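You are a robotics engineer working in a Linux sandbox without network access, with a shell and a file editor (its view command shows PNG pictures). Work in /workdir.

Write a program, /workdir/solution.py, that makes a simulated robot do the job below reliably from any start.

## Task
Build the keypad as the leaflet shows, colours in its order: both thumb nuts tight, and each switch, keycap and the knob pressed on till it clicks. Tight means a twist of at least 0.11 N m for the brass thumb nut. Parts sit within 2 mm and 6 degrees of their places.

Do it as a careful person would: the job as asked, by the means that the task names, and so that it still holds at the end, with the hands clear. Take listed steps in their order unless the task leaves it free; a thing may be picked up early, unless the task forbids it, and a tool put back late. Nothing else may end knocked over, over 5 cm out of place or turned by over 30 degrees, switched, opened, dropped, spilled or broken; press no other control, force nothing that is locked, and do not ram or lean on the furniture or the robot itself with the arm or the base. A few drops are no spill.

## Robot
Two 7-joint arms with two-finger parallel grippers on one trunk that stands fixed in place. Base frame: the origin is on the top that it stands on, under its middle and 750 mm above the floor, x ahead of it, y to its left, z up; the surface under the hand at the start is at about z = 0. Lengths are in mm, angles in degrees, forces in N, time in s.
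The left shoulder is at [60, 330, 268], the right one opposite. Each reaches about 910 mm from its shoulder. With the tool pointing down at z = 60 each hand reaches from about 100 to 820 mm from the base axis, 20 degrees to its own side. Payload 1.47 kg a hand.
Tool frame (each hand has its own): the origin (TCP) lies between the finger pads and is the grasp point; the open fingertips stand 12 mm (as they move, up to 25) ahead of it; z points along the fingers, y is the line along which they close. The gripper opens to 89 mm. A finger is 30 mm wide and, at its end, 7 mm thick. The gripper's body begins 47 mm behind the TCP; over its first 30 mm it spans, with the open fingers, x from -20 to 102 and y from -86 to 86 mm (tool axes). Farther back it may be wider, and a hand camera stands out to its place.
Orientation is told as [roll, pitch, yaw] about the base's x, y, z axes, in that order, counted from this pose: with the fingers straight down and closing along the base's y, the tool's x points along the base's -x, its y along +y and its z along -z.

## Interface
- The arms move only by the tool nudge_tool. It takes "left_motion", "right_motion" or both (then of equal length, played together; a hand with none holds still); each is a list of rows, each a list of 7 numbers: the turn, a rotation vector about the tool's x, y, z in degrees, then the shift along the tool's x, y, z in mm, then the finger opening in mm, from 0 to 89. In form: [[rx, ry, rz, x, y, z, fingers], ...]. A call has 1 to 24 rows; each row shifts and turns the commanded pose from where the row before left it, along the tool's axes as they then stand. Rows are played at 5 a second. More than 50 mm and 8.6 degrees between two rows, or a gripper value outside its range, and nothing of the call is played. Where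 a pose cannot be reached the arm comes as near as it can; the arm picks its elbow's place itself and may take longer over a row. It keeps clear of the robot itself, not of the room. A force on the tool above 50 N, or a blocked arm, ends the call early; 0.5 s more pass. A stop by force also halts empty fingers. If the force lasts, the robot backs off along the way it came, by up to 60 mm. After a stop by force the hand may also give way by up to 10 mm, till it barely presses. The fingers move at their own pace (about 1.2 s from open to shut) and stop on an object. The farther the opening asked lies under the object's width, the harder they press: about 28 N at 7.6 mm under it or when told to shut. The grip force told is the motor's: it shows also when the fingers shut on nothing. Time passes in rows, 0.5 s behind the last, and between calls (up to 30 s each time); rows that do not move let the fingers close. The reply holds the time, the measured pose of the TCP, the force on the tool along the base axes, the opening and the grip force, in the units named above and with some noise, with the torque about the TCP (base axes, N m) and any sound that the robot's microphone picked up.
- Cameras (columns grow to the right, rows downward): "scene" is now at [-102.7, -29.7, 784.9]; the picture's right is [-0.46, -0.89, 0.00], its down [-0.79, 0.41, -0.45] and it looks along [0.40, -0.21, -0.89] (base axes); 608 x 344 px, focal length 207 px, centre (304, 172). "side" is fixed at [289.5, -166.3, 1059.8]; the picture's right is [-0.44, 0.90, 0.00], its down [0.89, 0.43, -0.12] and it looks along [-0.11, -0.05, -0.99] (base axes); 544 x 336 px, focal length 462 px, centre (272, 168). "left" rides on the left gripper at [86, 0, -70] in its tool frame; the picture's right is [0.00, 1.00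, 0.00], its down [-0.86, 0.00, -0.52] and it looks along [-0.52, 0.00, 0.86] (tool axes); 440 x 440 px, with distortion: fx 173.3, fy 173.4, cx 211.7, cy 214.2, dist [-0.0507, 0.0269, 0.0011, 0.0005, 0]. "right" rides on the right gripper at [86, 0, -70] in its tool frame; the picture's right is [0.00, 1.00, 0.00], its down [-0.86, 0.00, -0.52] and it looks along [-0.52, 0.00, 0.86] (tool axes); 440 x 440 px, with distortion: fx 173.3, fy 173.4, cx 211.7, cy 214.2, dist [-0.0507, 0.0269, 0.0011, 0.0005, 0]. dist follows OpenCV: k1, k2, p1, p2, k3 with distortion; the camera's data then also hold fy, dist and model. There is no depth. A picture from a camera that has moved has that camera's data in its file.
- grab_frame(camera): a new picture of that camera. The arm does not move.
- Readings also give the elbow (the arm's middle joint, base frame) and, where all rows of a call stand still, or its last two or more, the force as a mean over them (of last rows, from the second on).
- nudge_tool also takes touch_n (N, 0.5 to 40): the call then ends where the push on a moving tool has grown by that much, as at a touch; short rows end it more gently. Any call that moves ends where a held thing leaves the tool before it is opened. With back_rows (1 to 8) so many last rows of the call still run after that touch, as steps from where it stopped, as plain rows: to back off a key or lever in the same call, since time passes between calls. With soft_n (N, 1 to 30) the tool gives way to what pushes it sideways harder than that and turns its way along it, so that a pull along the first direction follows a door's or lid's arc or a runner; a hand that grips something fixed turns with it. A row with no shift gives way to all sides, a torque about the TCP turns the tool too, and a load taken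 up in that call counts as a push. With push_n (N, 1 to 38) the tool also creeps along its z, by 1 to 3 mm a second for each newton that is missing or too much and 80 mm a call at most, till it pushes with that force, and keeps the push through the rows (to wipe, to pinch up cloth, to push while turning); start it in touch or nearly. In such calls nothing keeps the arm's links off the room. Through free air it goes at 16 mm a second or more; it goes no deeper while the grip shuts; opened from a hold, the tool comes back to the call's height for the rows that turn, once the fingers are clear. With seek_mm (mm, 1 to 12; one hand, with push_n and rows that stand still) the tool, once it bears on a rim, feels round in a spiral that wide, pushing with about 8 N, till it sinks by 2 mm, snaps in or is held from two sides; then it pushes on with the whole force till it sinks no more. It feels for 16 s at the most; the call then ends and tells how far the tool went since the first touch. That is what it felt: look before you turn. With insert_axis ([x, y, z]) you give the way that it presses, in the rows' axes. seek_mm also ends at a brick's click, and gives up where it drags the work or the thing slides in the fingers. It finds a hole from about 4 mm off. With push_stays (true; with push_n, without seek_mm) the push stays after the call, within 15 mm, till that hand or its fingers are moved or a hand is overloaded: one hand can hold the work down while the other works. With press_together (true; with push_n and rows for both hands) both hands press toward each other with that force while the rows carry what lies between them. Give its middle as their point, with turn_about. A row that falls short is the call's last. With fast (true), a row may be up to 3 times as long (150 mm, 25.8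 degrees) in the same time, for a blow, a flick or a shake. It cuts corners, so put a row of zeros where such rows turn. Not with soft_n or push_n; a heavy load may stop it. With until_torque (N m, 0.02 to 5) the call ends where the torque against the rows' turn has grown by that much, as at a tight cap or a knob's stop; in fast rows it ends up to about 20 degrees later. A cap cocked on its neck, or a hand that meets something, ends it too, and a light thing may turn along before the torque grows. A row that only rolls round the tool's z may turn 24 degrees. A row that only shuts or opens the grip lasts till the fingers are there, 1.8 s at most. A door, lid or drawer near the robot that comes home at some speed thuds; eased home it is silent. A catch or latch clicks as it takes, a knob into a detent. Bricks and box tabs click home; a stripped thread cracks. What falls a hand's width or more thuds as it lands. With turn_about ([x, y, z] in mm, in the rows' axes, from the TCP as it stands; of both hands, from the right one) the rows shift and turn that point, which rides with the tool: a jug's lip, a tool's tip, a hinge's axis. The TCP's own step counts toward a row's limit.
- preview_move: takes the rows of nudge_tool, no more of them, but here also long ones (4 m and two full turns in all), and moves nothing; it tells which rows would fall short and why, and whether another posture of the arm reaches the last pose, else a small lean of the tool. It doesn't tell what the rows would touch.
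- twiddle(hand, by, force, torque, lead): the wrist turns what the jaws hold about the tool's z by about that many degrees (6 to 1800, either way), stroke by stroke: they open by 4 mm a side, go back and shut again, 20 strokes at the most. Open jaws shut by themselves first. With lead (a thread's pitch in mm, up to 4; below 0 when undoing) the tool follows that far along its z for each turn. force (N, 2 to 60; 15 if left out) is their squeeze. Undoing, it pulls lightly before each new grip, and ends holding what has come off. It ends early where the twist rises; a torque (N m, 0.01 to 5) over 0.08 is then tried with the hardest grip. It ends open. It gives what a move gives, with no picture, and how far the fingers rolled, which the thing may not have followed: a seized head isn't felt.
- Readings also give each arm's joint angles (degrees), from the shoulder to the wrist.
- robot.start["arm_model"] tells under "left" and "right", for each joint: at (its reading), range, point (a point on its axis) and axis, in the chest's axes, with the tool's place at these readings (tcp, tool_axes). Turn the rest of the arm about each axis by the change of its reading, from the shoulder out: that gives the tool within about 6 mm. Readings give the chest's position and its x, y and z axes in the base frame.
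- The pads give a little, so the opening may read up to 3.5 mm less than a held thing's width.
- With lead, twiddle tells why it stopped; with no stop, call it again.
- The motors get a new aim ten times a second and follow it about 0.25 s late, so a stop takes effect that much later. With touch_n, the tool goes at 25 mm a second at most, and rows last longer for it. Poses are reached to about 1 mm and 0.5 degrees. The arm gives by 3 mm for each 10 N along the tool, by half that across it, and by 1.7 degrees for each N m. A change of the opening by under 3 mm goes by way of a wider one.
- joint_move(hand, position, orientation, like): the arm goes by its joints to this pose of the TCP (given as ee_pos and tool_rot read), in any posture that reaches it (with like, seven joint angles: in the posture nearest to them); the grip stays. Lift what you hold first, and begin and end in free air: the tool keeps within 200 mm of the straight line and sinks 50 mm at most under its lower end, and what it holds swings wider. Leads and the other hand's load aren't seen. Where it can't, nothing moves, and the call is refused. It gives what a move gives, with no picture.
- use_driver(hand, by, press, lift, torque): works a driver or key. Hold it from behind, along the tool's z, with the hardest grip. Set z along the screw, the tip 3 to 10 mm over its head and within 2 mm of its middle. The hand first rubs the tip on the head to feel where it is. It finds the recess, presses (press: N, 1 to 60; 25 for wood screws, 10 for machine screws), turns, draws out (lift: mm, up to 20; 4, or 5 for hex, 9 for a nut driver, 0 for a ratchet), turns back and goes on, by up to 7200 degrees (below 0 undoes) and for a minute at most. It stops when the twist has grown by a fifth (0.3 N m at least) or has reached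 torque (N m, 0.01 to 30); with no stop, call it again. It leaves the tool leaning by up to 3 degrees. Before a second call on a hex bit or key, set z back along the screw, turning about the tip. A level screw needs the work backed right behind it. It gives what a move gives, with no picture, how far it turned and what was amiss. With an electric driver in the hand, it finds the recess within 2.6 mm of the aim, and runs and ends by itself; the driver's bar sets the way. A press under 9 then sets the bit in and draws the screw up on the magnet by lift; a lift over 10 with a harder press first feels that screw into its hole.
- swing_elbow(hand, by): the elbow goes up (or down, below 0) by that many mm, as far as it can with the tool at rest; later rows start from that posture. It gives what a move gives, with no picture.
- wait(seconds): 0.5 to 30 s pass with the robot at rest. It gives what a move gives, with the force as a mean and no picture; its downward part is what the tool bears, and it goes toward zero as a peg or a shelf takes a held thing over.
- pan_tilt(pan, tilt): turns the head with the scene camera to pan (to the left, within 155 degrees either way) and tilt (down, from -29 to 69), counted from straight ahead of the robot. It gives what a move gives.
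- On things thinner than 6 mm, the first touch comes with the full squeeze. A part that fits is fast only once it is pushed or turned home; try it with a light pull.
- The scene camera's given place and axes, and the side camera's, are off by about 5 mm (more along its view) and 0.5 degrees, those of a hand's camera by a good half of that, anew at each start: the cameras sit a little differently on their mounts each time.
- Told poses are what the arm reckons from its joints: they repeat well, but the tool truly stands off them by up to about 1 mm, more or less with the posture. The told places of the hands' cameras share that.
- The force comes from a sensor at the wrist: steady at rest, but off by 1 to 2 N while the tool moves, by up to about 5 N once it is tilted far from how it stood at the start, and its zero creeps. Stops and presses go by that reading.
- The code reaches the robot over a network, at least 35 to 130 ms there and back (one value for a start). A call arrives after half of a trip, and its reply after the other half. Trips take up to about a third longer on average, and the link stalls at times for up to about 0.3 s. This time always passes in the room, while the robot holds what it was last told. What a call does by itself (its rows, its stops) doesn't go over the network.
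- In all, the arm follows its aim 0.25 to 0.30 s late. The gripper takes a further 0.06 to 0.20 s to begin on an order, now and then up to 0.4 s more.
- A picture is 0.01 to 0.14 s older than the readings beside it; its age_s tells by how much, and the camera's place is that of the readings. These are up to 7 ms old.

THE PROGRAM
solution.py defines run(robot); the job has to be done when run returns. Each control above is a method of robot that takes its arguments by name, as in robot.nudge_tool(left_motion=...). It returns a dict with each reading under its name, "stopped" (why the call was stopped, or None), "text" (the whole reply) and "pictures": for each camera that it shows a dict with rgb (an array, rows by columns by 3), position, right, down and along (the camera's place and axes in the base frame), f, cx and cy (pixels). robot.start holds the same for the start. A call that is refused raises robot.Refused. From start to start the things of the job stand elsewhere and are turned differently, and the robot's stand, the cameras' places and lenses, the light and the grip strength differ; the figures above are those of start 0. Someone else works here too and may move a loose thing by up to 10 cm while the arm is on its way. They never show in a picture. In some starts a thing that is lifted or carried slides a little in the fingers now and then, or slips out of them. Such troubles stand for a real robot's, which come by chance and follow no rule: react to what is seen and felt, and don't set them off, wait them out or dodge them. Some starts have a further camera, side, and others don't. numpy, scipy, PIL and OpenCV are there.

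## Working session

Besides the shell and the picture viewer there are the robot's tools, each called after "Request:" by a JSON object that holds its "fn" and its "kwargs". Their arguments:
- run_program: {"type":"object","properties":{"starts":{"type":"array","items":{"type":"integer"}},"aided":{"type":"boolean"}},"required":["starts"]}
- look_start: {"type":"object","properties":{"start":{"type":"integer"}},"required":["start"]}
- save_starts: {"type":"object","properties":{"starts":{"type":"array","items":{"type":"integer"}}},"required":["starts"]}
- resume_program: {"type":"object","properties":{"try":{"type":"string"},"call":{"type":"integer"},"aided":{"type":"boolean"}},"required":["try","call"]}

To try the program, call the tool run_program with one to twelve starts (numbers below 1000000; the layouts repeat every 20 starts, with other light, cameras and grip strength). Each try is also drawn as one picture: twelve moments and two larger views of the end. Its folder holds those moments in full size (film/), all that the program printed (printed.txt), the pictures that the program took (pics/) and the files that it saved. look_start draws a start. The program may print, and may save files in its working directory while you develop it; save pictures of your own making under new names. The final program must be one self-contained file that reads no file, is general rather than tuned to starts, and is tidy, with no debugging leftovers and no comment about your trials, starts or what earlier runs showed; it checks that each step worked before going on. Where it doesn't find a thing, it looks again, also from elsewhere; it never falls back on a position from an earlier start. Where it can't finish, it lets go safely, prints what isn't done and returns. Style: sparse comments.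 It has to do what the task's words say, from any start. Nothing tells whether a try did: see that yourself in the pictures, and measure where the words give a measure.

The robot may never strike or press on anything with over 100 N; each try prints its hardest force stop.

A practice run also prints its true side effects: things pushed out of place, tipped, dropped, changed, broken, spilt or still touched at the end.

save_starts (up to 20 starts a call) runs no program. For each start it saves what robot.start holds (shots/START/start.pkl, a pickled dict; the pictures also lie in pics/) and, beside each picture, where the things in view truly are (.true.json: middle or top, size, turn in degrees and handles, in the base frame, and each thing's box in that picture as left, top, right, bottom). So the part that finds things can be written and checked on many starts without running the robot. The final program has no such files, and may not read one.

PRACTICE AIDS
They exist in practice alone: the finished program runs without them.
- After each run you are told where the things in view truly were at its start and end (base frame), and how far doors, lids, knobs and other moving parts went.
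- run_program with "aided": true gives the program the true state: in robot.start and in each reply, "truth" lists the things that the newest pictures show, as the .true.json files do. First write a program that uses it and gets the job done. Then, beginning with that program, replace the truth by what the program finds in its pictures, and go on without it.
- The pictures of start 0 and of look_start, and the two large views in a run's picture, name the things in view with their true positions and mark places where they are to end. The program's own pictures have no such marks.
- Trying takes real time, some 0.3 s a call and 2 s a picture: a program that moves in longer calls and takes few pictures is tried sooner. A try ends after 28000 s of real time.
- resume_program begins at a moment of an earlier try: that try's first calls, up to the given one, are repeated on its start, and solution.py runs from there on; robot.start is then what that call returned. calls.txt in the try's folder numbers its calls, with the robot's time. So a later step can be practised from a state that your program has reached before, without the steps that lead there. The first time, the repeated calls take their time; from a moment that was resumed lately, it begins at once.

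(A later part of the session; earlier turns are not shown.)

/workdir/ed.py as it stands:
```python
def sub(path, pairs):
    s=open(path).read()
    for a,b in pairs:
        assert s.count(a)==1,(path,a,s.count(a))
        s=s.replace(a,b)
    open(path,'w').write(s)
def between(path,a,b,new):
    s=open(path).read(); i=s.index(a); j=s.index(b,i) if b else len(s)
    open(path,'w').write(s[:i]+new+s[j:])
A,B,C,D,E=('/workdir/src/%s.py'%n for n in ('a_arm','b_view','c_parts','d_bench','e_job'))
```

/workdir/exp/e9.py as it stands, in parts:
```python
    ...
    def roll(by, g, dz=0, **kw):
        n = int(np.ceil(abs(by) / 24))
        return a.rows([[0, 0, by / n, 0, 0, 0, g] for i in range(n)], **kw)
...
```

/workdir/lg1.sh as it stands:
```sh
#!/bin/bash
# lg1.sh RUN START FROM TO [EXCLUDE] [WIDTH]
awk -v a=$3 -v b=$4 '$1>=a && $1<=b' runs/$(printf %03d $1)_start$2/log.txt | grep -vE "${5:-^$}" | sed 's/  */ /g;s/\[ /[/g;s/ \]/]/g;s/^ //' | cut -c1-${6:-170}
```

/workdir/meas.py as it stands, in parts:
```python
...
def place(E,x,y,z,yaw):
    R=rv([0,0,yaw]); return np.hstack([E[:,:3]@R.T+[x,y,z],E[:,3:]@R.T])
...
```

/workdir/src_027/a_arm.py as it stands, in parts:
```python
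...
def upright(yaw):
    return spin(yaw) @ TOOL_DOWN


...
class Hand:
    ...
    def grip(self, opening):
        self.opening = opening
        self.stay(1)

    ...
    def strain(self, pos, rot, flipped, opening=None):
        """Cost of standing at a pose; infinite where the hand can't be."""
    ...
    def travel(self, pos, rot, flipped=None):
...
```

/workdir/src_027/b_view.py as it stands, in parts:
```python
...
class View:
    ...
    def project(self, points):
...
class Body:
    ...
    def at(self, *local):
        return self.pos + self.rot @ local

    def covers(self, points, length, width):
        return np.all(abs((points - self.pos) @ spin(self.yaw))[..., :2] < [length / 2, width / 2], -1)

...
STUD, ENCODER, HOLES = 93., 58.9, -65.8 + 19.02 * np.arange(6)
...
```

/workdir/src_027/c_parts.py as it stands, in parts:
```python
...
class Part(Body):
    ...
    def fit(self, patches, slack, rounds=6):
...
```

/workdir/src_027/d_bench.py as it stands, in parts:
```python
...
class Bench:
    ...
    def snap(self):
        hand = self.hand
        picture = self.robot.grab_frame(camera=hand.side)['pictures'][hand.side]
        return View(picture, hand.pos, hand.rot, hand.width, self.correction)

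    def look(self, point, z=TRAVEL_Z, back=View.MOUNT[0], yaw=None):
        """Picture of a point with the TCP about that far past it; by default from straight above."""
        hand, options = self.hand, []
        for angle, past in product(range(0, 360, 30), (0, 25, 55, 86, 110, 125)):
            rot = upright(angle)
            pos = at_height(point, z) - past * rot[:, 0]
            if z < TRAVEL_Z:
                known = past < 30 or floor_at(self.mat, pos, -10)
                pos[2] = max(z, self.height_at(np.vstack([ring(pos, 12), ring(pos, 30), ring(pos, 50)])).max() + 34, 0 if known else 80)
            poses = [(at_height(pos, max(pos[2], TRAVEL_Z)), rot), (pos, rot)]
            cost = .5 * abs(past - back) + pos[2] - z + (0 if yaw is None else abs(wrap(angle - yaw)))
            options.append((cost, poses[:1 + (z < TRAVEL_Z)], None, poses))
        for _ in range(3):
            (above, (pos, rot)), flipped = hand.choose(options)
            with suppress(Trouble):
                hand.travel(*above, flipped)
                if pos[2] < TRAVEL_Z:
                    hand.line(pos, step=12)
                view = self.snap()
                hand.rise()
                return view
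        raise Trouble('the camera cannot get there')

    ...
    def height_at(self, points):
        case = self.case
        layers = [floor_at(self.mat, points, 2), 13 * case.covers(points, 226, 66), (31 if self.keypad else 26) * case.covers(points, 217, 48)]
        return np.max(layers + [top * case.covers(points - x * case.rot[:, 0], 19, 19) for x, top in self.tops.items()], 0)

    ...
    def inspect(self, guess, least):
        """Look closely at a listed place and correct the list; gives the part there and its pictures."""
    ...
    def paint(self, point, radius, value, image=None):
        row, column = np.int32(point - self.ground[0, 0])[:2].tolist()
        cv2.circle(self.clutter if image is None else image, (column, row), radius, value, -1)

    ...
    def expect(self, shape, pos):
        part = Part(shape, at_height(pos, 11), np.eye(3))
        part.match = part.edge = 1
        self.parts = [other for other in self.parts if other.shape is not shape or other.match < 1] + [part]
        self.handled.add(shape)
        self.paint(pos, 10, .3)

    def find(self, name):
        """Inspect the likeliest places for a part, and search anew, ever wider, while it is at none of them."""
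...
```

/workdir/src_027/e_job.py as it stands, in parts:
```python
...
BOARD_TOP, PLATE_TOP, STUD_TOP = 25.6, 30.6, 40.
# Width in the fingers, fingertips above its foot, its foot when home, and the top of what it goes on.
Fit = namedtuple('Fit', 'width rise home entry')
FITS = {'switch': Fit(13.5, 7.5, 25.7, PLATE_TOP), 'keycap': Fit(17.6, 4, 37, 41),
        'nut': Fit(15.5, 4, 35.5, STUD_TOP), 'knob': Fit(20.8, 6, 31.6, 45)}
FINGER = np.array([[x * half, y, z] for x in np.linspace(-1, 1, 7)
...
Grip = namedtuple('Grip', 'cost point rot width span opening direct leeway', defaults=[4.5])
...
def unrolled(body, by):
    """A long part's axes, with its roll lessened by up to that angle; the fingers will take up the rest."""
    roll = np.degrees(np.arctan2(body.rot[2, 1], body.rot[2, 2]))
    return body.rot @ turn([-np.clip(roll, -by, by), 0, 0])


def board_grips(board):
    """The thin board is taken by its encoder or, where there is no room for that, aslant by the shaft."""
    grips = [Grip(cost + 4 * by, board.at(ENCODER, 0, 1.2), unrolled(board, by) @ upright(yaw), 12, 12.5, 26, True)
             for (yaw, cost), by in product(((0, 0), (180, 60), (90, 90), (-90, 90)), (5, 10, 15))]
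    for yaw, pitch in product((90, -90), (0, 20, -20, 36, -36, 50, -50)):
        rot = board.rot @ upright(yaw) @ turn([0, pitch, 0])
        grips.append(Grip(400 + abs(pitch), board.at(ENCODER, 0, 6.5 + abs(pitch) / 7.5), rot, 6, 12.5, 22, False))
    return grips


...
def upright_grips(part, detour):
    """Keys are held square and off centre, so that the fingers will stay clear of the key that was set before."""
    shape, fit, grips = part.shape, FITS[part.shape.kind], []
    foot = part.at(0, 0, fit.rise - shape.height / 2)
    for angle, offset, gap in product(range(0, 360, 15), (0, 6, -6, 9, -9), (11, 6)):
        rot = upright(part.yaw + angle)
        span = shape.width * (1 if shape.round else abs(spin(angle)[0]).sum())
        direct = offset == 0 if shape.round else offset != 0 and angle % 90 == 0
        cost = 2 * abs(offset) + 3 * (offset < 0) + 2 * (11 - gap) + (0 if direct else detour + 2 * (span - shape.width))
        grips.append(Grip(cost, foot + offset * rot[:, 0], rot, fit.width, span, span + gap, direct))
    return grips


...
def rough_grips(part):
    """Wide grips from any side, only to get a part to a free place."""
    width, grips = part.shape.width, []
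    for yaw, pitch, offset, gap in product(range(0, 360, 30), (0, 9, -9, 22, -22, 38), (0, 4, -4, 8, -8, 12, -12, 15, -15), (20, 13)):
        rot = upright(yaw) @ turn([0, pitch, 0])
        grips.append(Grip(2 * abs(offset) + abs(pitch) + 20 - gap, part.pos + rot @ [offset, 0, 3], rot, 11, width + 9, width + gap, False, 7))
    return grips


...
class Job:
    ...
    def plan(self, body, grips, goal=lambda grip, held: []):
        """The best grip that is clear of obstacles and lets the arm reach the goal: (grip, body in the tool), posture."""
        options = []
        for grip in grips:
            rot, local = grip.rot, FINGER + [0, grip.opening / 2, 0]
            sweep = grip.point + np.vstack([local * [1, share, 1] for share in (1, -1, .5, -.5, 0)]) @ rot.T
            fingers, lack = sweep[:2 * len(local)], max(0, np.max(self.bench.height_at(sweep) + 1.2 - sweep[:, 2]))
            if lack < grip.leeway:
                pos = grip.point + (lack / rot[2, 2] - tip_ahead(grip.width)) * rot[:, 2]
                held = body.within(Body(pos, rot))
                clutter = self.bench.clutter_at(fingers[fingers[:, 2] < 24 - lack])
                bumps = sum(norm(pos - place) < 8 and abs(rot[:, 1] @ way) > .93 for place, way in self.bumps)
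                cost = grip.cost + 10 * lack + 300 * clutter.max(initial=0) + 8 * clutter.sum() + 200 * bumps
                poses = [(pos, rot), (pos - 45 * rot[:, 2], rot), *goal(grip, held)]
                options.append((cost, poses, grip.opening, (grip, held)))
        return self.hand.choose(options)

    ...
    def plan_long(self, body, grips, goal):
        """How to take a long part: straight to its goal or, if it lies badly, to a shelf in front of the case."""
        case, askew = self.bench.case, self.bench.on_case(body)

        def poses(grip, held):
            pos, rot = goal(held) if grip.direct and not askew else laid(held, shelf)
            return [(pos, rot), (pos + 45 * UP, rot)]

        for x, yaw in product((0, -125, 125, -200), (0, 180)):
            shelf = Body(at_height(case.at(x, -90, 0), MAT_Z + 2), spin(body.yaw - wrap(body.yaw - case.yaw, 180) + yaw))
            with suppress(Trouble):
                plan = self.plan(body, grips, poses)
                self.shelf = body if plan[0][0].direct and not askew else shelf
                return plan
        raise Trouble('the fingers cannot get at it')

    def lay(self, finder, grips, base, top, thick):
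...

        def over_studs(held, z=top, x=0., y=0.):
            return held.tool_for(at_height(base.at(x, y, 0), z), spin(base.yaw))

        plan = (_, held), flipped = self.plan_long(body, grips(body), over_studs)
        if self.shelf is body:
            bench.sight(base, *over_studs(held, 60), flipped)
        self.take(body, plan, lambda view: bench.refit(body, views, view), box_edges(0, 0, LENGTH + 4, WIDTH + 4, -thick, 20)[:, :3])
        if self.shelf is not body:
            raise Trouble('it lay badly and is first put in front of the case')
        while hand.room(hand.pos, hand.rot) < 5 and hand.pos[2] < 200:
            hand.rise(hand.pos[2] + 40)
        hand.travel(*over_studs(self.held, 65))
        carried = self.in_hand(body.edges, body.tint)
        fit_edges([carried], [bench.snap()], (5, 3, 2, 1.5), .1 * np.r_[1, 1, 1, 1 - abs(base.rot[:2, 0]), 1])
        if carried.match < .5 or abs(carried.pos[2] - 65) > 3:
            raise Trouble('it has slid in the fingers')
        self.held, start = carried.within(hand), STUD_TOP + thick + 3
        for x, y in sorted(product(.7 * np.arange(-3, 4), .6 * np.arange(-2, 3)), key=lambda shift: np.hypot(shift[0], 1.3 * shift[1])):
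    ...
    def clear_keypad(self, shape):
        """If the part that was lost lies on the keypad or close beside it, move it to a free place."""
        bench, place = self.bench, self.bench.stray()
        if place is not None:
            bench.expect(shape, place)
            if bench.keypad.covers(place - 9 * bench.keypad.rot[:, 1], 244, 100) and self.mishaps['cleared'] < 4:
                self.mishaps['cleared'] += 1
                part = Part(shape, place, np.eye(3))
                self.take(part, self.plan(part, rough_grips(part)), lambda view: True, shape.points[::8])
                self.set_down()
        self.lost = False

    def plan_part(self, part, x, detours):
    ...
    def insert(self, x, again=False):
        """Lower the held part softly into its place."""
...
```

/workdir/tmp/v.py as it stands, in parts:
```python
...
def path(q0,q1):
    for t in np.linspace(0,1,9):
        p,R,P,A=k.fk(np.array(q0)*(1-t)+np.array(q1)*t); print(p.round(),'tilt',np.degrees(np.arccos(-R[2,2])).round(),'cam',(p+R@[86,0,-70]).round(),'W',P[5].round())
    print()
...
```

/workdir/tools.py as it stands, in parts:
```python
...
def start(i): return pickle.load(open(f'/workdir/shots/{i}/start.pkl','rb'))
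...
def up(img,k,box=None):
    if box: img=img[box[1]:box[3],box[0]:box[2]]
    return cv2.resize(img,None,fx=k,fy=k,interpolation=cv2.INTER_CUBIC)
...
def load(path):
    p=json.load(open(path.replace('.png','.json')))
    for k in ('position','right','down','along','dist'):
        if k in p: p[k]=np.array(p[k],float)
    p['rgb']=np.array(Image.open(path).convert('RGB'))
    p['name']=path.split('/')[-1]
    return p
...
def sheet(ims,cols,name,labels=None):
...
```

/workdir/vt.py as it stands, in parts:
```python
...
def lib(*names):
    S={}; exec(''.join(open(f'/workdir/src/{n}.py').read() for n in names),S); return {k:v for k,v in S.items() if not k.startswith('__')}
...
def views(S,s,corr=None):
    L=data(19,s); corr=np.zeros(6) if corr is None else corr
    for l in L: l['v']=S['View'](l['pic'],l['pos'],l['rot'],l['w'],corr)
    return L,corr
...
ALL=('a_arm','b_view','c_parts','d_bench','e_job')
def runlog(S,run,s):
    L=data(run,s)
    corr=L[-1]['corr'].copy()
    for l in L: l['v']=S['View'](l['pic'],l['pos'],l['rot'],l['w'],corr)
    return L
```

```bash
cd /workdir && ./lg1.sh 27 51 98 180 'glide' 170 | head -24; echo; ./lg1.sh 27 45 320 600 'glide|keypad|inspect' 190 | head -40; echo;  ./lg1.sh 27 42 176 430 'glide|keypad' 170 | head -50
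```

```text
99 #67 TEST DROP 0.8 [244.53 -241.93 65.11]
103 #70 TROUBLE board: it slipped in the fingers
103 #70 recover 0.0 [274.2 -326.7 91.4]
123 #85 measure 0.81 [254.68 -262.57 17.33] -90.04 29.37 [0.87 0.5 0.88 0.5] ([250.0, -263.0, 25.0], -90.0, 28)
123 #85 plan 0.07 [0.31 -58.9 26.18] open 26 direct True flip True yaw -180.04
130 #88 refit True [254.71 -262.61 17.34] -90.03 29.06 0.81 ([250.0, -263.0, 25.0], -90.0, 28)
133 #90 * nudge_tool {'touch_n': 4} [247.3, -321.1, 44.8] [-0.1, 0.1, 0.9] stopped in row 4 : touch
134 #91 TROUBLE board: the fingers did not get down to it
146 #99 measure 0.75 [254.43 -262.53 17.3] -90.0 29.09 [0.89 0.48 0.88 0.48] ([250.0, -263.0, 25.0], -90.0, 28)
146 #99 plan 0.08 [0.31 -58.9 26.18] open 26 direct True flip True yaw -180.0
151 #101 refit True [254.46 -262.53 17.29] -89.99 28.83 0.84 ([250.0, -263.0, 25.0], -90.0, 28)
154 #103 * nudge_tool {'touch_n': 4} [247.5, -321.2, 45.0] [-0.5, 0.1, 0.8] stopped in row 5 : touch
156 #104 TROUBLE board: the fingers did not get down to it
168 #112 measure 0.87 [254.35 -262.62 17.1] -89.99 28.67 [0.89 0.48 0.89 0.48] ([250.0, -263.0, 25.0], -90.0, 27)
168 #112 plan 0.13 [0.31 -58.9 26.18] open 26 direct True flip True yaw -179.99
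174 #114 refit True [254.36 -262.64 17.12] -89.99 28.54 0.85 ([250.0, -263.0, 25.0], -90.0, 27)
177 #116 * nudge_tool {'touch_n': 4} [247.8, -321.5, 45.0] [-0.7, -0.2, 0.7] stopped in row 5 : touch
178 #117 TROUBLE board: the fingers did not get down to it

322 #217 TEST DROP 0.8 [250.77 -224.38 69.61]
325 #220 TROUBLE white switch: it slipped in the fingers
325 #220 recover 0.0 [290.5 -231.2 94.2]
328 #223 stray None [181.0, -231.0, 13.0]
331 #227 TROUBLE white switch: the arm cannot get there
341 #237 search 3.37 [292.71 -218.23 13.6] 130 130 84 blue switch 0.79 192 -12, white switch -0.21 197 -450, wooden block 0.58 199 -364, white switch -0.01 201 -116, brass nut 0.76 201 -564,
409 #272 plan 0.06 [6. 0. 22.08] open 27.0 direct False flip True yaw -145.53
426 #275 confirm True white switch [181.08 -231.38 13.17] tilt 101 m 0.71 e 0.3 err [0.08 -0.38 0.17] 3.9 105
432 #279 took 15.7
432 #279 set down
445 #283 * nudge_tool {'touch_n': 3} [211.8, -299.4, 36.7] [-0.6, -0.8, 3.4] stopped in row 5 : touch
445 #283 release [211.8 -299.4 36.7] [-0.6 -0.8 3.4] [200.7 -280.02 30.54] 19.97
459 #298 REFUSED joint_move [250. -320. 120.] it found no way ther
463 #301 REFUSED joint_move [208. -423. 120.] it found no way ther
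464 #302 * nudge_tool {} [228.1, -372.9, 129.6] [-0.3, -0.1, 0.3] stopped in row 2 : the arm was blocked (arm near the robot's body)
467 #303 REFUSED joint_move [208. -423. 120.] it found no way ther
484 #314 REFUSED joint_move [162. -172. 120.] it found no way ther
488 #318 search 3.32 [200.7 -280.02 11.] 130 130 104 blue switch 0.79 192 -12, brass nut 0.76 201 -564, black knob 0.01 218 -643, purple keycap 0.80 235 2, brass nut 0.61 248 58, red keycap 
515 #337 plan 0.06 [6. 0. 22.08] open 27.0 direct False flip True yaw -238.0
541 #342 confirm True white switch [212.21 -299.21 13.95] tilt 71 m 0.64 e 0.17 err [0.21 -0.21 -0.05] 9.0 76
546 #346 took 16.1
546 #346 set down
550 #347 REFUSED joint_move [210. -337. 88.] it found no way ther
558 #350 release [210.2 -337.4 33.2] [-0.5 -0.2 2.3] [200.11 -319.86 23.74] 0.25
563 #355 plan 0.27 [6. 0. 24.95] open 26.0 direct True flip True yaw -148.59
575 #359 confirm True white switch [202.33 -322.78 13.6] tilt 0 m 0.78 e 0.55 err [0.33 0.22 -0.4] -0.7 0
580 #363 took 13.3
591 #370 slide 0.5 0.12
593 #371 hold err [-0.86 -0.49 0.59] 1
596 #372 * nudge_tool {'push_n': 6, 'soft_n': 1} [292.9, -301.2, 58.7] [0.0, 1.1, 4.3] heard: snap
596 #372 push 6 12 [292.9 -301.2 58.7] [0. 1.1 4.3] 26.61
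597 #373 push 1 3 [292.9 -301.2 58.8] [-0.3 0.2 0.5] 26.7
597 #373 release [292.9 -301.2 58.8] [-0.3 0.2 0.5] [292.91 -295.19 34.3] 0.0
600 #376 == purple keycap

200 #151 REFUSED joint_move [250. -320. 120.] it found no way ther
200 #151 REFUSED joint_move [248. -252. 130.] it found no way ther
202 #152 REFUSED joint_move [250. -320. 120.] it found no way ther
205 #156 search 11.19 [250.95 -184.91 6.] 600 40 59 yellow keycap 0.71 188 -175, wooden block 0.76 198 -349, wooden block 0.22 199 -266, wooden block 0.73 199 -15, wooden
217 #158 inspect 0.37 black knob 1 black knob [325.45 -505.47 14.] tilt 0 m 0.77 e 0.1
237 #173 inspect 14.97 black knob 3 None [203. -179. 11.]
253 #175 inspect 0.32 white keycap 1 white keycap [308.97 -440.5 12.] tilt 0 m 0.8 e 0.62 err [-0.03 -0.5 0.] 0.2 0
274 #190 inspect 13.99 white keycap 3 None [256. -528. 11.]
307 #205 inspect 15.04 white keycap 3 None [313. -528. 11.]
348 #223 fold False
371 #235 fold True
384 #245 REFUSED joint_move [208. -423. 120.] it found no way ther
390 #248 REFUSED joint_move [162. -172. 120.] it found no way ther
392 #250 search 18.76 [250.95 -184.91 6.] 600 130 120 93 wooden block 0.12 40 272, white keycap 0.19 60 -1, white switch 0.00 79 270, white switch 0.80 110 -113, white ke
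412 #253 inspect 0.42 white switch 1 white switch [110.24 -113.64 7.6] tilt 0 m 0.85 e 1.63 err [0.24 0.36 -0.4] 0.2 0
412 #253 plan 0.14 [-6. -0. 24.95] open 26.0 direct True flip True yaw 31.19
415 #256 confirm True white switch [110.22 -113.63 7.6] tilt 0 m 0.84 e 1.63 err [0.22 0.37 -0.4] 0.9 0
420 #260 TROUBLE white switch: the fingers did not get it
426 #265 inspect 0.37 white switch 1 None [110.22 -113.63 7.6]
```

```bash
cd /workdir && ls runs/027_start44 | head; sed -n '240,246p;265,270p' runs/027_start44/calls.txt | cut -c1-260; cat vt.py | head -60
```

```text
calls.txt
film
film.png
log.pkl
log.txt
pics
printed.txt
solution.py
240 341.4 s grab_frame
241 342.6 s nudge_tool
242 344.6 s nudge_tool
243 346.1 s nudge_tool
244 347.9 s nudge_tool
245 349.1 s nudge_tool
246 351.2 s joint_move
265 376.7 s grab_frame
266 377.9 s nudge_tool
267 379.9 s nudge_tool
268 381.4 s nudge_tool
269 383.0 s nudge_tool
270 384.1 s nudge_tool
from tools import *
import time
def lib(*names):
    S={}; exec(''.join(open(f'/workdir/src/{n}.py').read() for n in names),S); return {k:v for k,v in S.items() if not k.startswith('__')}
SETS=(22,23,24,25,26,27,29,30,35,38)
def views(S,s,corr=None):
    L=data(19,s); corr=np.zeros(6) if corr is None else corr
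    for l in L: l['v']=S['View'](l['pic'],l['pos'],l['rot'],l['w'],corr)
    return L,corr
def tru(L,name):
    for l in L:
        for t in l['truth']:
            if t['name']==name: return t
def things(L):
    T=[]
    for l in L:
        for t in l['truth']:
            if t['size'][0]<50 and not any(u['name']==t['name'] and np.linalg.norm(np.subtract(u['centre'],t['centre']))<4 for u in T): T.append(t)
    return T
def short(n): return n.replace('key switch','switch').replace('thumb ','').replace('volume','black').rstrip('2')
def show(S,part,patches,k=3):
    ims=[]
    for p in patches:
        c,sl=p.draw(part.shape,part.pos,part.rot); m,col,_=p.compare(part.shape,part.pos,part.rot)
        r=np.abs(m.ravel()[:p.rgb.size].reshape(p.rgb.shape))*900
        ims.append(np.vstack([up(p.rgb,k),up(sl*255+c[...,2:]*255+(1-c.sum(-1,keepdims=True))*60,k),up(r,k)]))
    return ims

def setup(S,s):
    cal=pickle.load(open('/workdir/tmp/cal19.pkl','rb'))
    L,corr=views(S,s,cal[s]-[0,0,.35,0,0,0]); V=[l['v'] for l in L]; yp=tru(L,'switch plate')['centre'][1]
    white=np.median(S['mosaic'](V[:5],S['grid'](np.array([170,yp-200,6.]),*np.eye(3)[:2],(160,650),4)).reshape(-1,3),0); white/=white.mean()
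    return L,V,yp,white,S['Body']([250.9,yp+125,6],S['spin'](-90))

ALL=('a_arm','b_view','c_parts','d_bench','e_job')
def runlog(S,run,s):
    L=data(run,s)
    corr=L[-1]['corr'].copy()
    for l in L: l['v']=S['View'](l['pic'],l['pos'],l['rot'],l['w'],corr)
    return L
```

```bash
cd /workdir && ./lg1.sh 27 51 28 99 'glide' 190; for s in 44 45 46 50; do grep -B4 -A3 "did not get it" runs/027_start$s/log.txt | head -8 | sed 's/  */ /g' | cut -c1-190; echo; done; cat > t47.py <<'E'
from vt import *
S=lib(*ALL); L=runlog(S,27,44)
ims=[l['pic']['rgb'] for l in L if 335<l['clock']<378][:6]
print([(round(l['clock']),l['tag'][-30:],l['pos']) for l in L if 335<l['clock']<378])
sheet(ims,3,'a')
E
python3 t47.py
```

```text
28 #20 explore 1.63 [293.43 -285.05 22.8] -90.09 0.91 [251.41 -285.38 6.] [0.5 2.36 -1.05 -0.37 -0.09 -0.21] 8
28 #20 == board
35 #26 measure 0.56 [159.56 -169.53 6.97] -92.16 11.9 [0.6 0.93 0.59 0.93] ([158.0, -170.0, 15.0], -92.0, 11)
35 #26 plan 0.07 [58.9 0.21 26.2] open 26 direct True flip True yaw -92.18
45 #28 fold True
53 #34 sight [293.75 -284.98 22.05] -90.11 0.93 True
58 #37 refit True [159.65 -169.34 7.] -92.17 11.52 0.87 ([158.0, -170.0, 15.0], -92.0, 11)
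64 #41 TROUBLE board: the fingers did not get it
81 #53 measure 0.91 [161.81 -167.56 6.85] -90.86 12.95 [0.51 0.89 0.52 0.88] ([160.0, -168.0, 15.0], -91.0, 13)
81 #53 plan 0.08 [58.9 0.21 26.2] open 26 direct True flip True yaw -90.87
87 #59 sight [293.54 -285.15 22.34] -89.98 0.88 True
91 #61 refit True [161.87 -167.5 6.98] -90.87 12.84 0.86 ([160.0, -168.0, 15.0], -91.0, 13)
96 #65 took 11.5
99 #67 TEST DROP 0.8 [244.53 -241.93 65.11]
 100 #66 glide True [ 290.58 -484.11 86.12] [ 291.2 -484.1 86. ]
 100 #67 sight [ 293.41 -284.72 22.51] -90.01 0.96 True
 106 #69 glide True [244.4 -89.66 82.67] [244.4 -89.5 82.5]
 106 #70 refit True [226.11 -31.68 12.84] -84.78 15.95 0.82 ([228.0, -31.0, 21.0], -85.0, 14)
 112 #74 TROUBLE board: the fingers did not get it
 119 #81 measure 0.64 [226.96 -31.1 7.47] -82.69 0.63 [0.98 0.6 0.98 0.59] ([227.0, -31.0, 16.0], -83.0, 0)
 119 #81 plan 0.06 [-0.01 58.9 26.22] open 26 direct True flip True yaw 7.31
 122 #82 glide True [ 363.65 -343.63 85.49] [ 363.9 -344. 85.7]

 91 #61 fold True
 98 #67 sight [ 293.47 -285.25 22.3 ] -90.01 0.92 True
 102 #69 glide True [ 233.14 -217.42 84.39] [ 232.8 -216.5 84.2]
 102 #70 refit True [ 252.5 -158.24 16.16] -100.58 11.49 0.71 ([251.0, -158.0, 25.0], -101.0, 10)
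 108 #74 TROUBLE board: the fingers did not get it
 118 #81 measure 0.64 [ 252.91 -157.01 15.85] -100.44 11.94 [0.5 0.85 0.51 0.85] ([251.0, -158.0, 24.0], -101.0, 10)
 118 #81 plan 0.08 [-0.1 58.9 26.21] open 26 direct True flip True yaw -10.44
 123 #82 glide True [ 365.37 -344.16 80.02] [ 364.9 -344.1 80.2]

 302 #175 sight [ 295.1 -384.87 26.73] -90.24 0.74 True
 306 #178 refit True [ 227.03 -418.89 17.08] -89.82 17.88 0.89 ([226.0, -420.0, 15.0], -90.0, 162)
 309 #180 * nudge_tool {'touch_n': 4} [232.6, -439.0, 38.9] [0.1, -1.5, 1.6] stopped in row 4 : touch
 310 #181 * nudge_tool {} [232.3, -439.0, 39.1] [0.1, -0.4, 0.9] stopped in row 1 : the held thing left the tool
 312 #182 TROUBLE plate: the fingers did not get it
 313 #183 glide False [ 270.3 -343.99 90. ] [ 231.7 -438.4 89.6]
 327 #190 measure 0.42 [ 227.16 -418.89 8.19] -90.08 18.79 [0.41] ([240.0, -420.0, 9.0], -90.0, 180)
 335 #198 glide False [ 314.64 -461.49 90. ] [215.3 23. 259.7]

 81 #61 plan 0.1 [58.9 0.21 26.2 ] open 26 direct True flip True yaw -93.04
 89 #63 fold True
 97 #69 sight [ 293.23 -285.26 21.99] -90.12 0.88 True
 105 #72 refit True [162.5 -90.52 7.73] -92.99 11.95 0.91 ([161.0, -91.0, 15.0], -93.0, 12)
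 111 #76 TROUBLE board: the fingers did not get it
 118 #78 glide False [119.62 -15.96 90. ] [119.3 -17.7 87.1]
 122 #81 glide False [128.31 77.77 90. ] [119.4 -15.9 90.1]
 127 #86 measure 0.78 [163.52 -89.25 6.95] -92.3 13.04 [0.94 0.6 0.6 0.95] ([162.0, -90.0, 16.0], -92.0, 13)

[(336, '/attempt/bring/stray', array([ 378.3, -285.1,  128.6])), (337, '/attempt/bring', array([ 379. , -286.1,  129.5])), (338, '/attempt/bring/inspect', array([ 340.2, -314.1,   90.2])), (341, '/attempt/bring/take', array([ 240.1, -323.8,   83.9])), (351, '/attempt/bring', array([ 379.1, -285.6,  129.9])), (353, '/attempt/bring/inspect', array([ 247.9, -233.2,   89.6])), (358, '/attempt/bring/inspect', array([ 325.8, -275.7,   64.6])), (365, '/attempt/bring/inspect', array([ 251.5, -318.8,   79.9])), (372, '/attempt/bring/inspect', array([ 263.9, -340.8,   80.2])), (377, '/attempt/bring/take', array([ 242.6, -316. ,   84.1]))]
```

View /workdir/tmp/a.png

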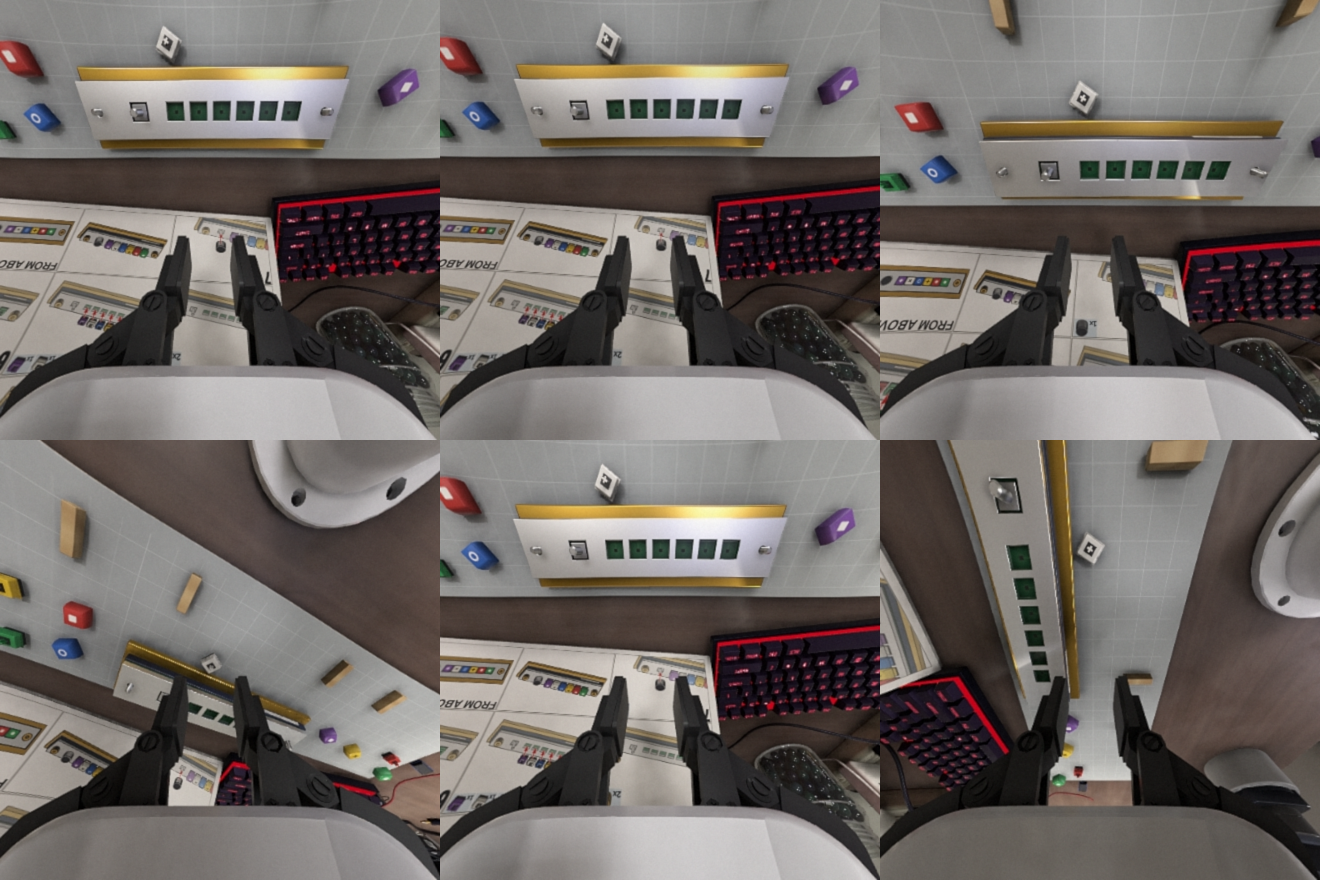

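```bash
cd /workdir && grep -hE "50 N|above" runs/027_start45/log.txt | sed 's/  */ /g' | cut -c1-200 | head; grep -iE "hardest|force" runs/027_start*/printed.txt | head -3; ./lg1.sh 27 45 600 800 'glide|keypad|inspect|REFUSED|search' 150 | head -50; cat > t47.py <<'E'
from vt import *
S=lib(*ALL); L=runlog(S,27,40)
for l in L:
    if 118<l['clock']<215: print(round(l['clock']),l['tag'][-14:],l['pos'],l['q'])
import pickle
st=pickle.load(open('shots/0/start.pkl','rb')); print(st['arm_model']['right']['range'])
E
python3 t47.py; grep -n "switch" src/c_parts.py | head
```

```text
 130 #89 * joint_move {} [432.7, -345.5, 98.8] [-1.8, -0.2, 1.3] stopped : the force on the tool passed its limit at 50 N (the readings are from after the stop)
 133 #91 * joint_move {} [439.7, -348.5, 114.5] [-0.8, -0.2, 0.4] stopped : the force on the tool passed its limit at 50 N (the readings are from after the stop)
600 #376 == purple keycap
607 #380 plan 0.27 [-6. 0. 23.1] open 29.0 direct True flip True yaw -9.04
610 #383 confirm True purple keycap [236.13 2.46 12.] tilt 0 m 0.75 e 0.2 err [0.13 0.46 0.] 1.2 0
615 #387 took 17.5
619 #389 TEST DROP 0.8 [251.38 -225.19 67.8]
623 #392 TROUBLE purple keycap: it slipped in the fingers
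623 #392 recover 0.0 [291.3 -232.5 91.2]
625 #395 stray None [195.0, -228.0, 12.0]
638 #407 plan 0.27 [6. 0. 23.1] open 29.0 direct True flip True yaw -87.39
642 #410 confirm True purple keycap [195.24 -227.88 12.] tilt 0 m 0.74 e 0.2 err [0.24 0.12 0.] 0.6 0
648 #414 took 17.5
653 #420 slide -0.5 0.2
655 #421 hold err [-0.08 0.09 -0.31] 0
656 #422 release [293.1 -301.7 67.8] [-0.2 1.4 0.3] [293.11 -295.82 44.69] 0.1
662 #427 push 4 5 [293.1 -301.8 73.5] [-1. 0.4 4.4] None
664 #428 push 12 6 [293.1 -301.7 73.4] [-1. -0.8 11.7] None
666 #429 push 1 4 [291.7 -302.4 73.7] [-0.5 0.2 0.2] None
669 #432 push 4 5 [293.6 -301.6 73.4] [-1.8 -0.4 7.2] None
671 #433 push 15 6 [293.7 -301.7 73.2] [-1.7 0. 17.7] None
672 #434 push 1 4 [291.5 -302.3 73.6] [-0.4 0.8 1.8] None
681 #440 push 6 12 [292.8 -301. 66.5] [0. -1.1 8.] 37.4
683 #441 push 1 3 [292.3 -300.7 66.5] [2. 0.3 0.5] 37.4
683 #441 release [292.3 -300.7 66.5] [2. 0.3 0.5] [292.35 -294.78 43.4] 0.1
689 #446 push 4 5 [293.7 -301.4 73.5] [-1.7 0.1 6.4] None
690 #447 push 12 6 [293.6 -301.4 73.4] [-0.4 -0.1 13.4] None
692 #448 push 1 4 [291.7 -301.7 73.7] [-0.1 0. 0.4] None
695 #451 push 4 5 [293.6 -301.5 73.4] [-1.8 -0.4 7.] None
697 #452 push 15 6 [293.5 -301.3 73.3] [-0.7 -0.2 14.7] None
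698 #453 push 1 4 [292.1 -301.8 73.5] [0.1 0.1 0.7] None
708 #459 push 6 12 [292.7 -301.5 66.1] [-0.6 0.7 6.7] 37.07
709 #460 push 1 3 [292.4 -301.5 66.1] [0.6 -0.4 0.2] 37.06
709 #460 release [292.4 -301.5 66.1] [0.6 -0.4 0.2] [292.42 -295.34 43.06] 0.6
715 #465 push 4 5 [293.3 -301.2 73.5] [-0.9 -0.6 3.7] None
717 #466 push 12 6 [293.4 -301.1 73.4] [-0.7 -1.3 11.3] None
718 #467 push 1 4 [292.4 -301.7 73.5] [-0.2 -0.3 0.7] None
721 #470 push 4 5 [292.7 -301.6 73.5] [-1.8 -0.3 7.3] None
723 #471 push 15 6 [292.7 -301.6 73.4] [-1.3 -0.3 14.6] None
725 #472 push 1 4 [290.7 -301.7 73.5] [-0.4 0.1 1.5] None
734 #478 push 6 12 [293.2 -301.2 66.4] [-0.8 0.9 7.7] 37.32
735 #479 push 1 3 [292.5 -301.2 66.5] [0.2 -0.1 0.] 37.41
735 #479 release [292.5 -301.2 66.5] [0.2 -0.1 0.] [292.51 -295.24 43.41] 0.1
741 #484 push 4 5 [293.1 -302.1 73.4] [-1.3 0.1 4.4] None
743 #485 push 12 6 [293. -302.1 73.2] [0.3 -0.5 10.6] None
744 #486 push 1 4 [292. -302.2 73.5] [-0.4 -0.2 0.3] None
748 #489 push 4 5 [293.3 -302.2 73.3] [-1.3 -0.2 6.1] None
750 #490 push 15 6 [293.3 -302.1 73.2] [-0.3 -0.6 14.] None
751 #491 push 1 4 [291.9 -303. 73.5] [-0.2 -0.1 0.4] None
757 #496 TROUBLE purple keycap: it did not click
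757 #496 recover 17.5 [293.5 -301.7 70.9]
759 #498 set down
118 /attempt [316.9 -19.6 260.3] [  5.7  25.2  62.2  93.2 157.2 -75.7  71.3]
122 ttempt/measure [ 205.  -197.5   89.7] [-56.8  30.9 117.3 156.7 140.5 -45.8   4.1]
124 ttempt/measure [ 121.3 -129.3   90.2] [-26.2  24.9 114.7 153.1 145.6 -43.1  -2.7]
126 ttempt/measure [ 244.1 -277.5   89.8] [-82.8  32.7 117.7 157.7 139.3 -47.  -20.2]
133 /attempt/sight [ 293.5 -343.8   85.8] [ -96.5   12.5  101.6  146.1  159.9  -38.5 -158.6]
167 /attempt/take [ 203.1 -340.3   96.3] [  33.7  -24.3  -23.4  163.2  162.   -41.1 -154. ]
198 /attempt [ 316.1 -620.4  260.1] [-98.2  22.   65.6  97.5 159.  -73.9 -28.2]
201 /attempt [ 304.  -462.9  259.5] [-117.    37.4  118.2  124.4  146.7  -77.7   44.8]
203 /attempt [ 304.6 -177.   260. ] [-56.2  33.5 115.  121.7 149.  -76.1  41.4]
205 /attempt [316.3 -20.2 259.8] [  5.2  25.1  62.9  93.6 157.  -75.6  71.8]
209 ttempt/measure [ 279.  -326.3   89.9] [-101.1   17.7  112.9  149.8  154.7  -40.    62.4]
211 ttempt/measure [ 239.8 -246.6   90. ] [-75.4  28.7 117.2 155.8 142.8 -44.7 103.3]
214 ttempt/measure [ 243.9 -277.5   89.7] [-83.   32.8 118.  157.9 139.2 -46.9 -20.1]
[[-175.0, 175.0], [-116.0, 118.0], [-175.0, 175.0], [-3.0, 181.0], [-175.0, 175.0], [-95.0, 178.0], [-175.0, 175.0]]
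56:def switch(colour):
58:    return Shape('switch', colour, [(0, 1, square(5.9), square(6.8), DARK), (1, 5.4, square(6.8), square(6.8), DARK),
73:    *map(switch, COLOURS), *map(keycap, COLOURS),
285:    names = [f'{colour or "white"} {kind}' for kind in ('switch', 'keycap')]
```

```bash
cd /workdir && sed -n 50,80p src/c_parts.py; grep -n "CASE\|SLAB" src/b_view.py; cat > t47.py <<'E'
from vt import *
S=lib(*ALL); L=runlog(S,27,44)
print([t for t in L[5]['truth'] if 'case' in t['name']])
ls=[l for l in L if l['tag'].endswith('inspect') and 355<l['clock']<470 and l['pos'][2]<70]
ims=[]
for l in ls[:4]:
    u=l['v'].project(np.array([[255,-319,12.]]))[0].astype(int); im=l['pic']['rgb']
    ims.append(up(im[max(0,u[1]-50):max(0,u[1]-50)+100,max(0,u[0]-60):max(0,u[0]-60)+120],5))
sheet(ims,2,'a')
E
python3 t47.py
```

```text
    def depth(self, rot):
        """How far it reaches under its middle."""
        return -(self.points @ rot[2]).min()


def switch(colour):
    stem = [(11.3, 15.2, bar, bar, MAIN) for bar in (square(2.1, .6), square(.6, 2.1))]
    return Shape('switch', colour, [(0, 1, square(5.9), square(6.8), DARK), (1, 5.4, square(6.8), square(6.8), DARK),
                                    (5.4, 6.2, square(7.5), square(7.5), MAIN), (6.2, 10.7, square(7.5), square(6.5), MAIN),
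                                    (10.7, 11.3, square(3.35), square(3.35), DARK), *stem], [], (78, 105, 137))


def keycap(colour):
    bars, slant = [square(3.75, .45), square(.45, 3.75)], spin(45)[:2, :2]
    symbol = {'green': [(disc(3.05), LIGHT)], 'red': [(square(2.8), LIGHT)], 'purple': [(square(2.7) @ slant, LIGHT)],
              'blue': [(disc(3.5), LIGHT), (disc(2.05), MAIN)], 'yellow': [(bar, DARK) for bar in bars],
              'white': [(bar @ slant, DARK) for bar in bars]}[colour]
    return Shape('keycap', colour, [(0, 10.3, square(9), square(8.2), MAIN), (10.3, 12, square(8.2), square(6.8), MAIN)],
                 [(0, square(2.1), DARK), *((12, *mark) for mark in symbol)], (101, 180))


SHAPES = {shape.name: shape for shape in [
    *map(switch, COLOURS), *map(keycap, COLOURS),
    Shape('nut', 'brass', [(0, 2.5, disc(5.8), disc(5.8), MAIN), (2.5, 11, disc(7.6), disc(7.6), MAIN)],
          [(z, disc(2.55), DARK) for z in (0, 11)], (90, 180)),
    Shape('knob', 'black', [(0, 16, disc(10.3), disc(10.3), MAIN)], [(0, disc(3.2), DARK)], (90,))]}
BLOCK = Shape('block', 'wooden', [(0, 10, square(15., 4), square(15., 4), MAIN)], [], ())


def page_points(mat, along, up):
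217:LENGTH, WIDTH, BOARD_THICK, PLATE_THICK, MAT_Z, SLAB_Z = 210., 42., 1.6, 5., 6., 22.8
219:CASE_EDGES = box_edges(0, 0, 214, 44, 0)
231:    points = table(SLAB_Z, 3.)
234:    return Body(pos, spin(yaw), CASE_EDGES, blueness), score
[]
```

View /workdir/tmp/a.png

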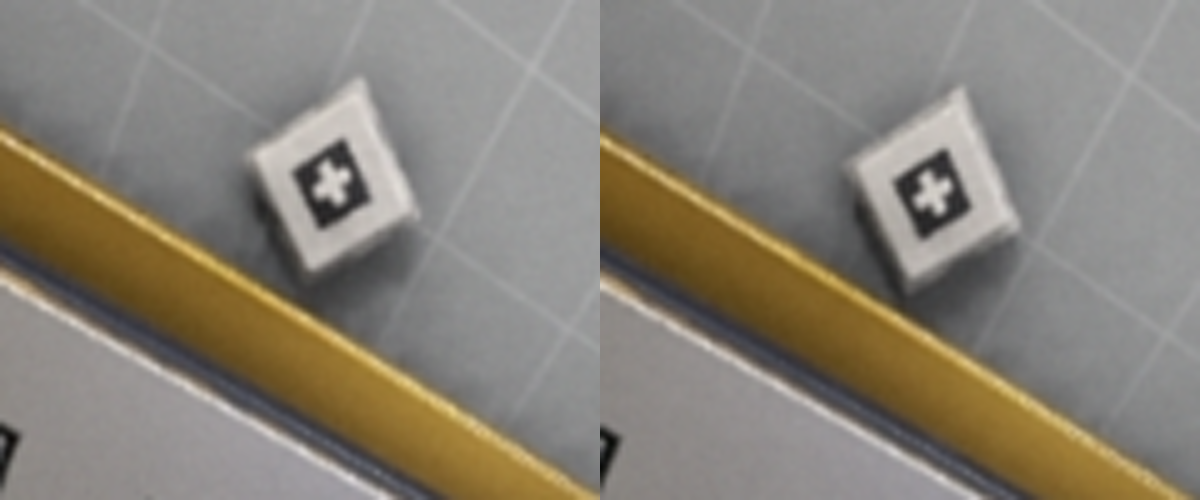

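```bash
cd /workdir && cat > /tmp/e1.py <<'E'
import sys; sys.path.insert(0,'/workdir')
from ed import *
sub(D,[("""            with suppress(Trouble):
                self.hand.travel(pos + shift * rot[:, 0], rot, flipped)
                views.append(self.snap())
""","""            if self.hand.strain(pos + shift * rot[:, 0], rot, flipped) < 100:
                with suppress(Trouble):
                    self.hand.travel(pos + shift * rot[:, 0], rot, flipped)
                    views.append(self.snap())
"""),
("13 * case.covers(points, 226, 66)","14.5 * case.covers(points, 226, 66)")])
sub(E,[("""        grips.append(Grip(400 + abs(pitch), board.at(ENCODER, 0, 6.5 + abs(pitch) / 7.5), rot, 6, 12.5, 22, False))
    return grips
""","""        grips.append(Grip(400 + abs(pitch), board.at(ENCODER, 0, 6.5 + abs(pitch) / 7.5), rot, 6, 12.5, 22, False))
    return grips + [Grip(380, board.at(ENCODER, 0, 11), unrolled(board, 35) @ upright(yaw), 6, 12.5, 22, False) for yaw in (0, 180)]
"""),
("or, where there is no room for that, aslant by the shaft.","or, where there is no room for that, by the shaft."),
("rot, fit.width, span, span + gap, direct))","rot, fit.width, span, span + gap, direct, fit.leeway))"),
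("""# Width in the fingers, fingertips above its foot, its foot when home, and the top of what it goes on.
Fit = namedtuple('Fit', 'width rise home entry')
FITS = {'switch': Fit(13.5, 7.5, 25.7, PLATE_TOP), 'keycap': Fit(17.6, 4, 37, 41),
        'nut': Fit(15.5, 4, 35.5, STUD_TOP), 'knob': Fit(20.8, 6, 31.6, 45)}""",
"""# Width in the fingers, fingertips above its foot and how much higher at most, its foot when home, the top of what it goes on.
Fit = namedtuple('Fit', 'width rise leeway home entry')
FITS = {'switch': Fit(13.5, 7.5, 1.5, 25.7, PLATE_TOP), 'keycap': Fit(17.6, 4, 4.5, 37, 41),
        'nut': Fit(15.5, 4, 4.5, 35.5, STUD_TOP), 'knob': Fit(20.8, 6, 4.5, 31.6, 45)}"""),
("rot, 11, width + 9, width + gap, False, 7))","rot, 6, width + 9, width + gap, False, 7))"),
("""                options.append((cost, poses, grip.opening, (grip, held)))
""","""                options += [(cost, poses, grip.opening, (grip, held))] * (bumps < 3)
"""),
("""        for x, yaw in product((0, -125, 125, -200), (0, 180)):
""","""        for x, yaw in product(np.roll((-125, 0, 125, -200), -self.mishaps['shelved']), (0, 180)):
"""),
("""        if self.shelf is not body:
            raise Trouble""","""        if self.shelf is not body:
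            self.mishaps['shelved'] += 1
            raise Trouble"""),
("""        if place is not None:
            bench.expect(shape, place)
            if bench.keypad.covers(place - 9 * bench.keypad.rot[:, 1], 244, 100) and self.mishaps['cleared'] < 4:
""","""        if place is not None:
            guess = bench.expect(shape, place)
            close = bench.keypad.covers(place - 9 * bench.keypad.rot[:, 1], 244, 100) and self.mishaps['cleared'] < 4
            if close and place[2] < 20 and not self.mishaps['lost']:
                self.mishaps['lost'] += 1
                part = bench.inspect(guess, .35)[0]
                close = not part or part.shape is not shape
            if close:
"""),
])
sub(D,[("""        self.paint(pos, 10, .3)
""","""        self.paint(pos, 10, .3)
        return part
""")])
E
python3 /tmp/e1.py; cat fake.py | head -70; cat exp/r5.py | head -40
```

```text
import os; os.environ['OMP_NUM_THREADS']=os.environ['OPENBLAS_NUM_THREADS']='1'
from vt import *
import sys, multiprocessing as mp, traceback
S=lib(*ALL); globals().update(S); NS=S['Job'].plan.__globals__
class Ref(Exception): pass
class Fake:
    Refused=Ref
    def __init__(s,i):
        s.start=dict(start(i),text=''); st=s.start; s.h={}
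        for side in ('left','right'):
            h=Hand(s,side); s.h[side]=dict(pos=h.pos,rot=h.rot,q=h.joints,w=89.,ch=h.chain)
        s.job=None; s.n=0; s.grab=13.5; s.warn=[]; s.rolled=0; s.tq=0
    def reply(s,text='',stopped=None):
        s.n+=1; r={'text':text,'stopped':stopped}
        for k,h in s.h.items():
            r.update({k+'_ee_pos':h['pos'],k+'_tool_rot':Rotation.from_matrix(h['rot']@TOOL_DOWN).as_euler('xyz',degrees=True),k+'_wrist_force':[0,0,0],k+'_torque':[0,0,s.tq],k+'_gripper_width':h['w'],k+'_joint angles':h['q']})
        return r
    def nudge_tool(s,left_motion=None,right_motion=None,**o):
        h=s.h['left' if left_motion else 'right']; rows=left_motion or right_motion; assert 1<=len(rows)<=24; text=''; stop=None
        for r in rows:
            assert 0<=r[6]<=89 and norm(r[3:6])<=50 and (norm(r[:3])<=8.6 or abs(r[2])<=24 and r[0]==r[1]==0),r
            h['pos']=h['pos']+h['rot']@r[3:6]; h['rot']=h['rot']@turn(r[:3]); h['w']=max(r[6],s.grab)
            if right_motion and any(r[:6]):
                q=h['ch'].solve(h['pos'],h['rot'],h['q'])
                if q is None: s.warn.append(('stall',h['pos'].round().tolist(),h['q'].round().tolist()))
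                else: h['q']=q
        if 'until_torque' in o:
            s.rolled+=1
            if s.rolled%6==0: stop='torque'
        j=s.job; s.tq=s.tq+.05 if abs(rows[0][2]-8)<.3 and len(rows)==1 else 0
        if o.get('push_n',0)>1:
            if j.held is not None:
                h['pos']=h['pos']+UP*(FITS[j.source.shape.kind].home-j.foot_height())
                if j.source.shape.kind!='keycap': text='heard: snap'
            elif o['push_n']>10: text='heard: snap'
        return s.reply(text,stop)
    def joint_move(s,hand,position,orientation,like):
        h=s.h[hand]; h['pos']=np.array(position); h['rot']=Rotation.from_euler('xyz',orientation,degrees=True).as_matrix()@TOOL_DOWN; h['q']=np.array(like); return s.reply()
    def twiddle(s,**k): return s.reply('rose to the torque')
def one(i):
    R=Fake(i); job=R.job=Job(R); b=job.bench; T=truth(i); out=[]
    yp=[t for t in T if t['name']=='switch plate'][0]['centre'][1]
    def body(t,dz=0):
        rot=spin(t['yaw'])@turn([0,t['tilt'],0]); return np.array(t['centre'])+[0,0,dz],rot
    parts=[]
    for t in T:
        n=short(t['name'])
        if n in SHAPES and not any(p.shape.name==n and norm(p.pos-t['centre'])<5 for p in parts): parts.append(Part(SHAPES[n],*body(t)))
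    if not any(p.shape.kind=='knob' for p in parts): parts.append(Part(SHAPES['black knob'],[326,yp+125-320,14],np.eye(3)))
    def explore():
        b.overview(); b.case=Body([293.1,yp+125,22.8],spin(-90)); b.mat=Body([250.9,yp+125,6],spin(-90)); job.hand.wall=b.mat.at(-130,94,0)
        for p in parts: b.paint(p.pos,9,.3)
        for a in (180,270,0,60): b.look(b.case.pos,105,0,-90+a)
    b.explore=explore; b.read_leaflet=lambda:('green','red','yellow','blue','white','purple'); b.snap=lambda:type('V',(),dict(sharpness=lambda s,p:0,eye=np.ones(3),sees=lambda s,p:np.zeros(1),project=lambda s,p:0,hide=lambda s,p:0))()
    def locate_long(f):
        if f is find_board:
            t=[t for t in T if t['name']=='circuit board'][0]; o=Body(np.array(t['centre'])-[0,0,8],spin(t['yaw'])); R.grab=11.5
        else: o=Body([199,yp,21],spin(-90)); R.grab=42
        o.edges=PLATE_EDGES; b.measure([o]); o.match=1; return o,[]
    NS['fit_edges']=lambda bs,*a:[setattr(o,'match',1) for o in bs]; job.slide_in=lambda v:0
    b.locate_long=locate_long; b.scan=lambda *a:None; b.refit=b.confirm=lambda *a:True; b.track_keypad=lambda *a:None
    def find(name):
        c=[p for p in b.parts+parts if p.shape.name==name]
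        if not c: c=[Part(SHAPES[name],[250,yp+350,6+SHAPES[name].height/2],np.eye(3))]; parts.append(c[0])
        p=c[0]
        if p in parts: parts.remove(p); b.parts.append(p)
        elif not p.visits: p.pos[2]=6+p.shape.height/2; out.append('shift '+name)
        p.visits+=1; p.match=p.edge=.9
        b.look(p.pos); R.grab=FITS[p.shape.kind].width; return p,[]
    b.find=find

def run(robot):
    R, job = spy_on(robot); h = job.hand; b = job.bench
    snap, seen, todo = b.snap, Counter(), {'yellow switch', 'blue keycap'}
    recover = job.recover
    def rec():
        if job.held and job.source and not getattr(rec, 'own', 0) and (h.width < 8 or job.slides): todo.clear()
        rec.own = 0; recover()
    job.recover = rec
    def dropping():
        name = job.held and isinstance(job.source, Part) and job.source.shape.name
        if name in todo and h.firm:
            seen[name] += 1
            if seen[name] == 2 or R.n % 2:
                todo.discard(name); R.say('TEST DROP', name, seen[name], job.in_hand().pos); rec.own = 1
                h.line(h.aim + np.array([(R.n % 5 - 2) * 6., (R.n % 3 - 1) * 6., 0]))
                h.grip(30); h.grip(0)
        return snap()
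    b.snap = dropping
    def go():
        undone = job.build()
        say_print('undone', undone[:1], len(undone))
        job.withdraw()
    guarded(R, go)
```

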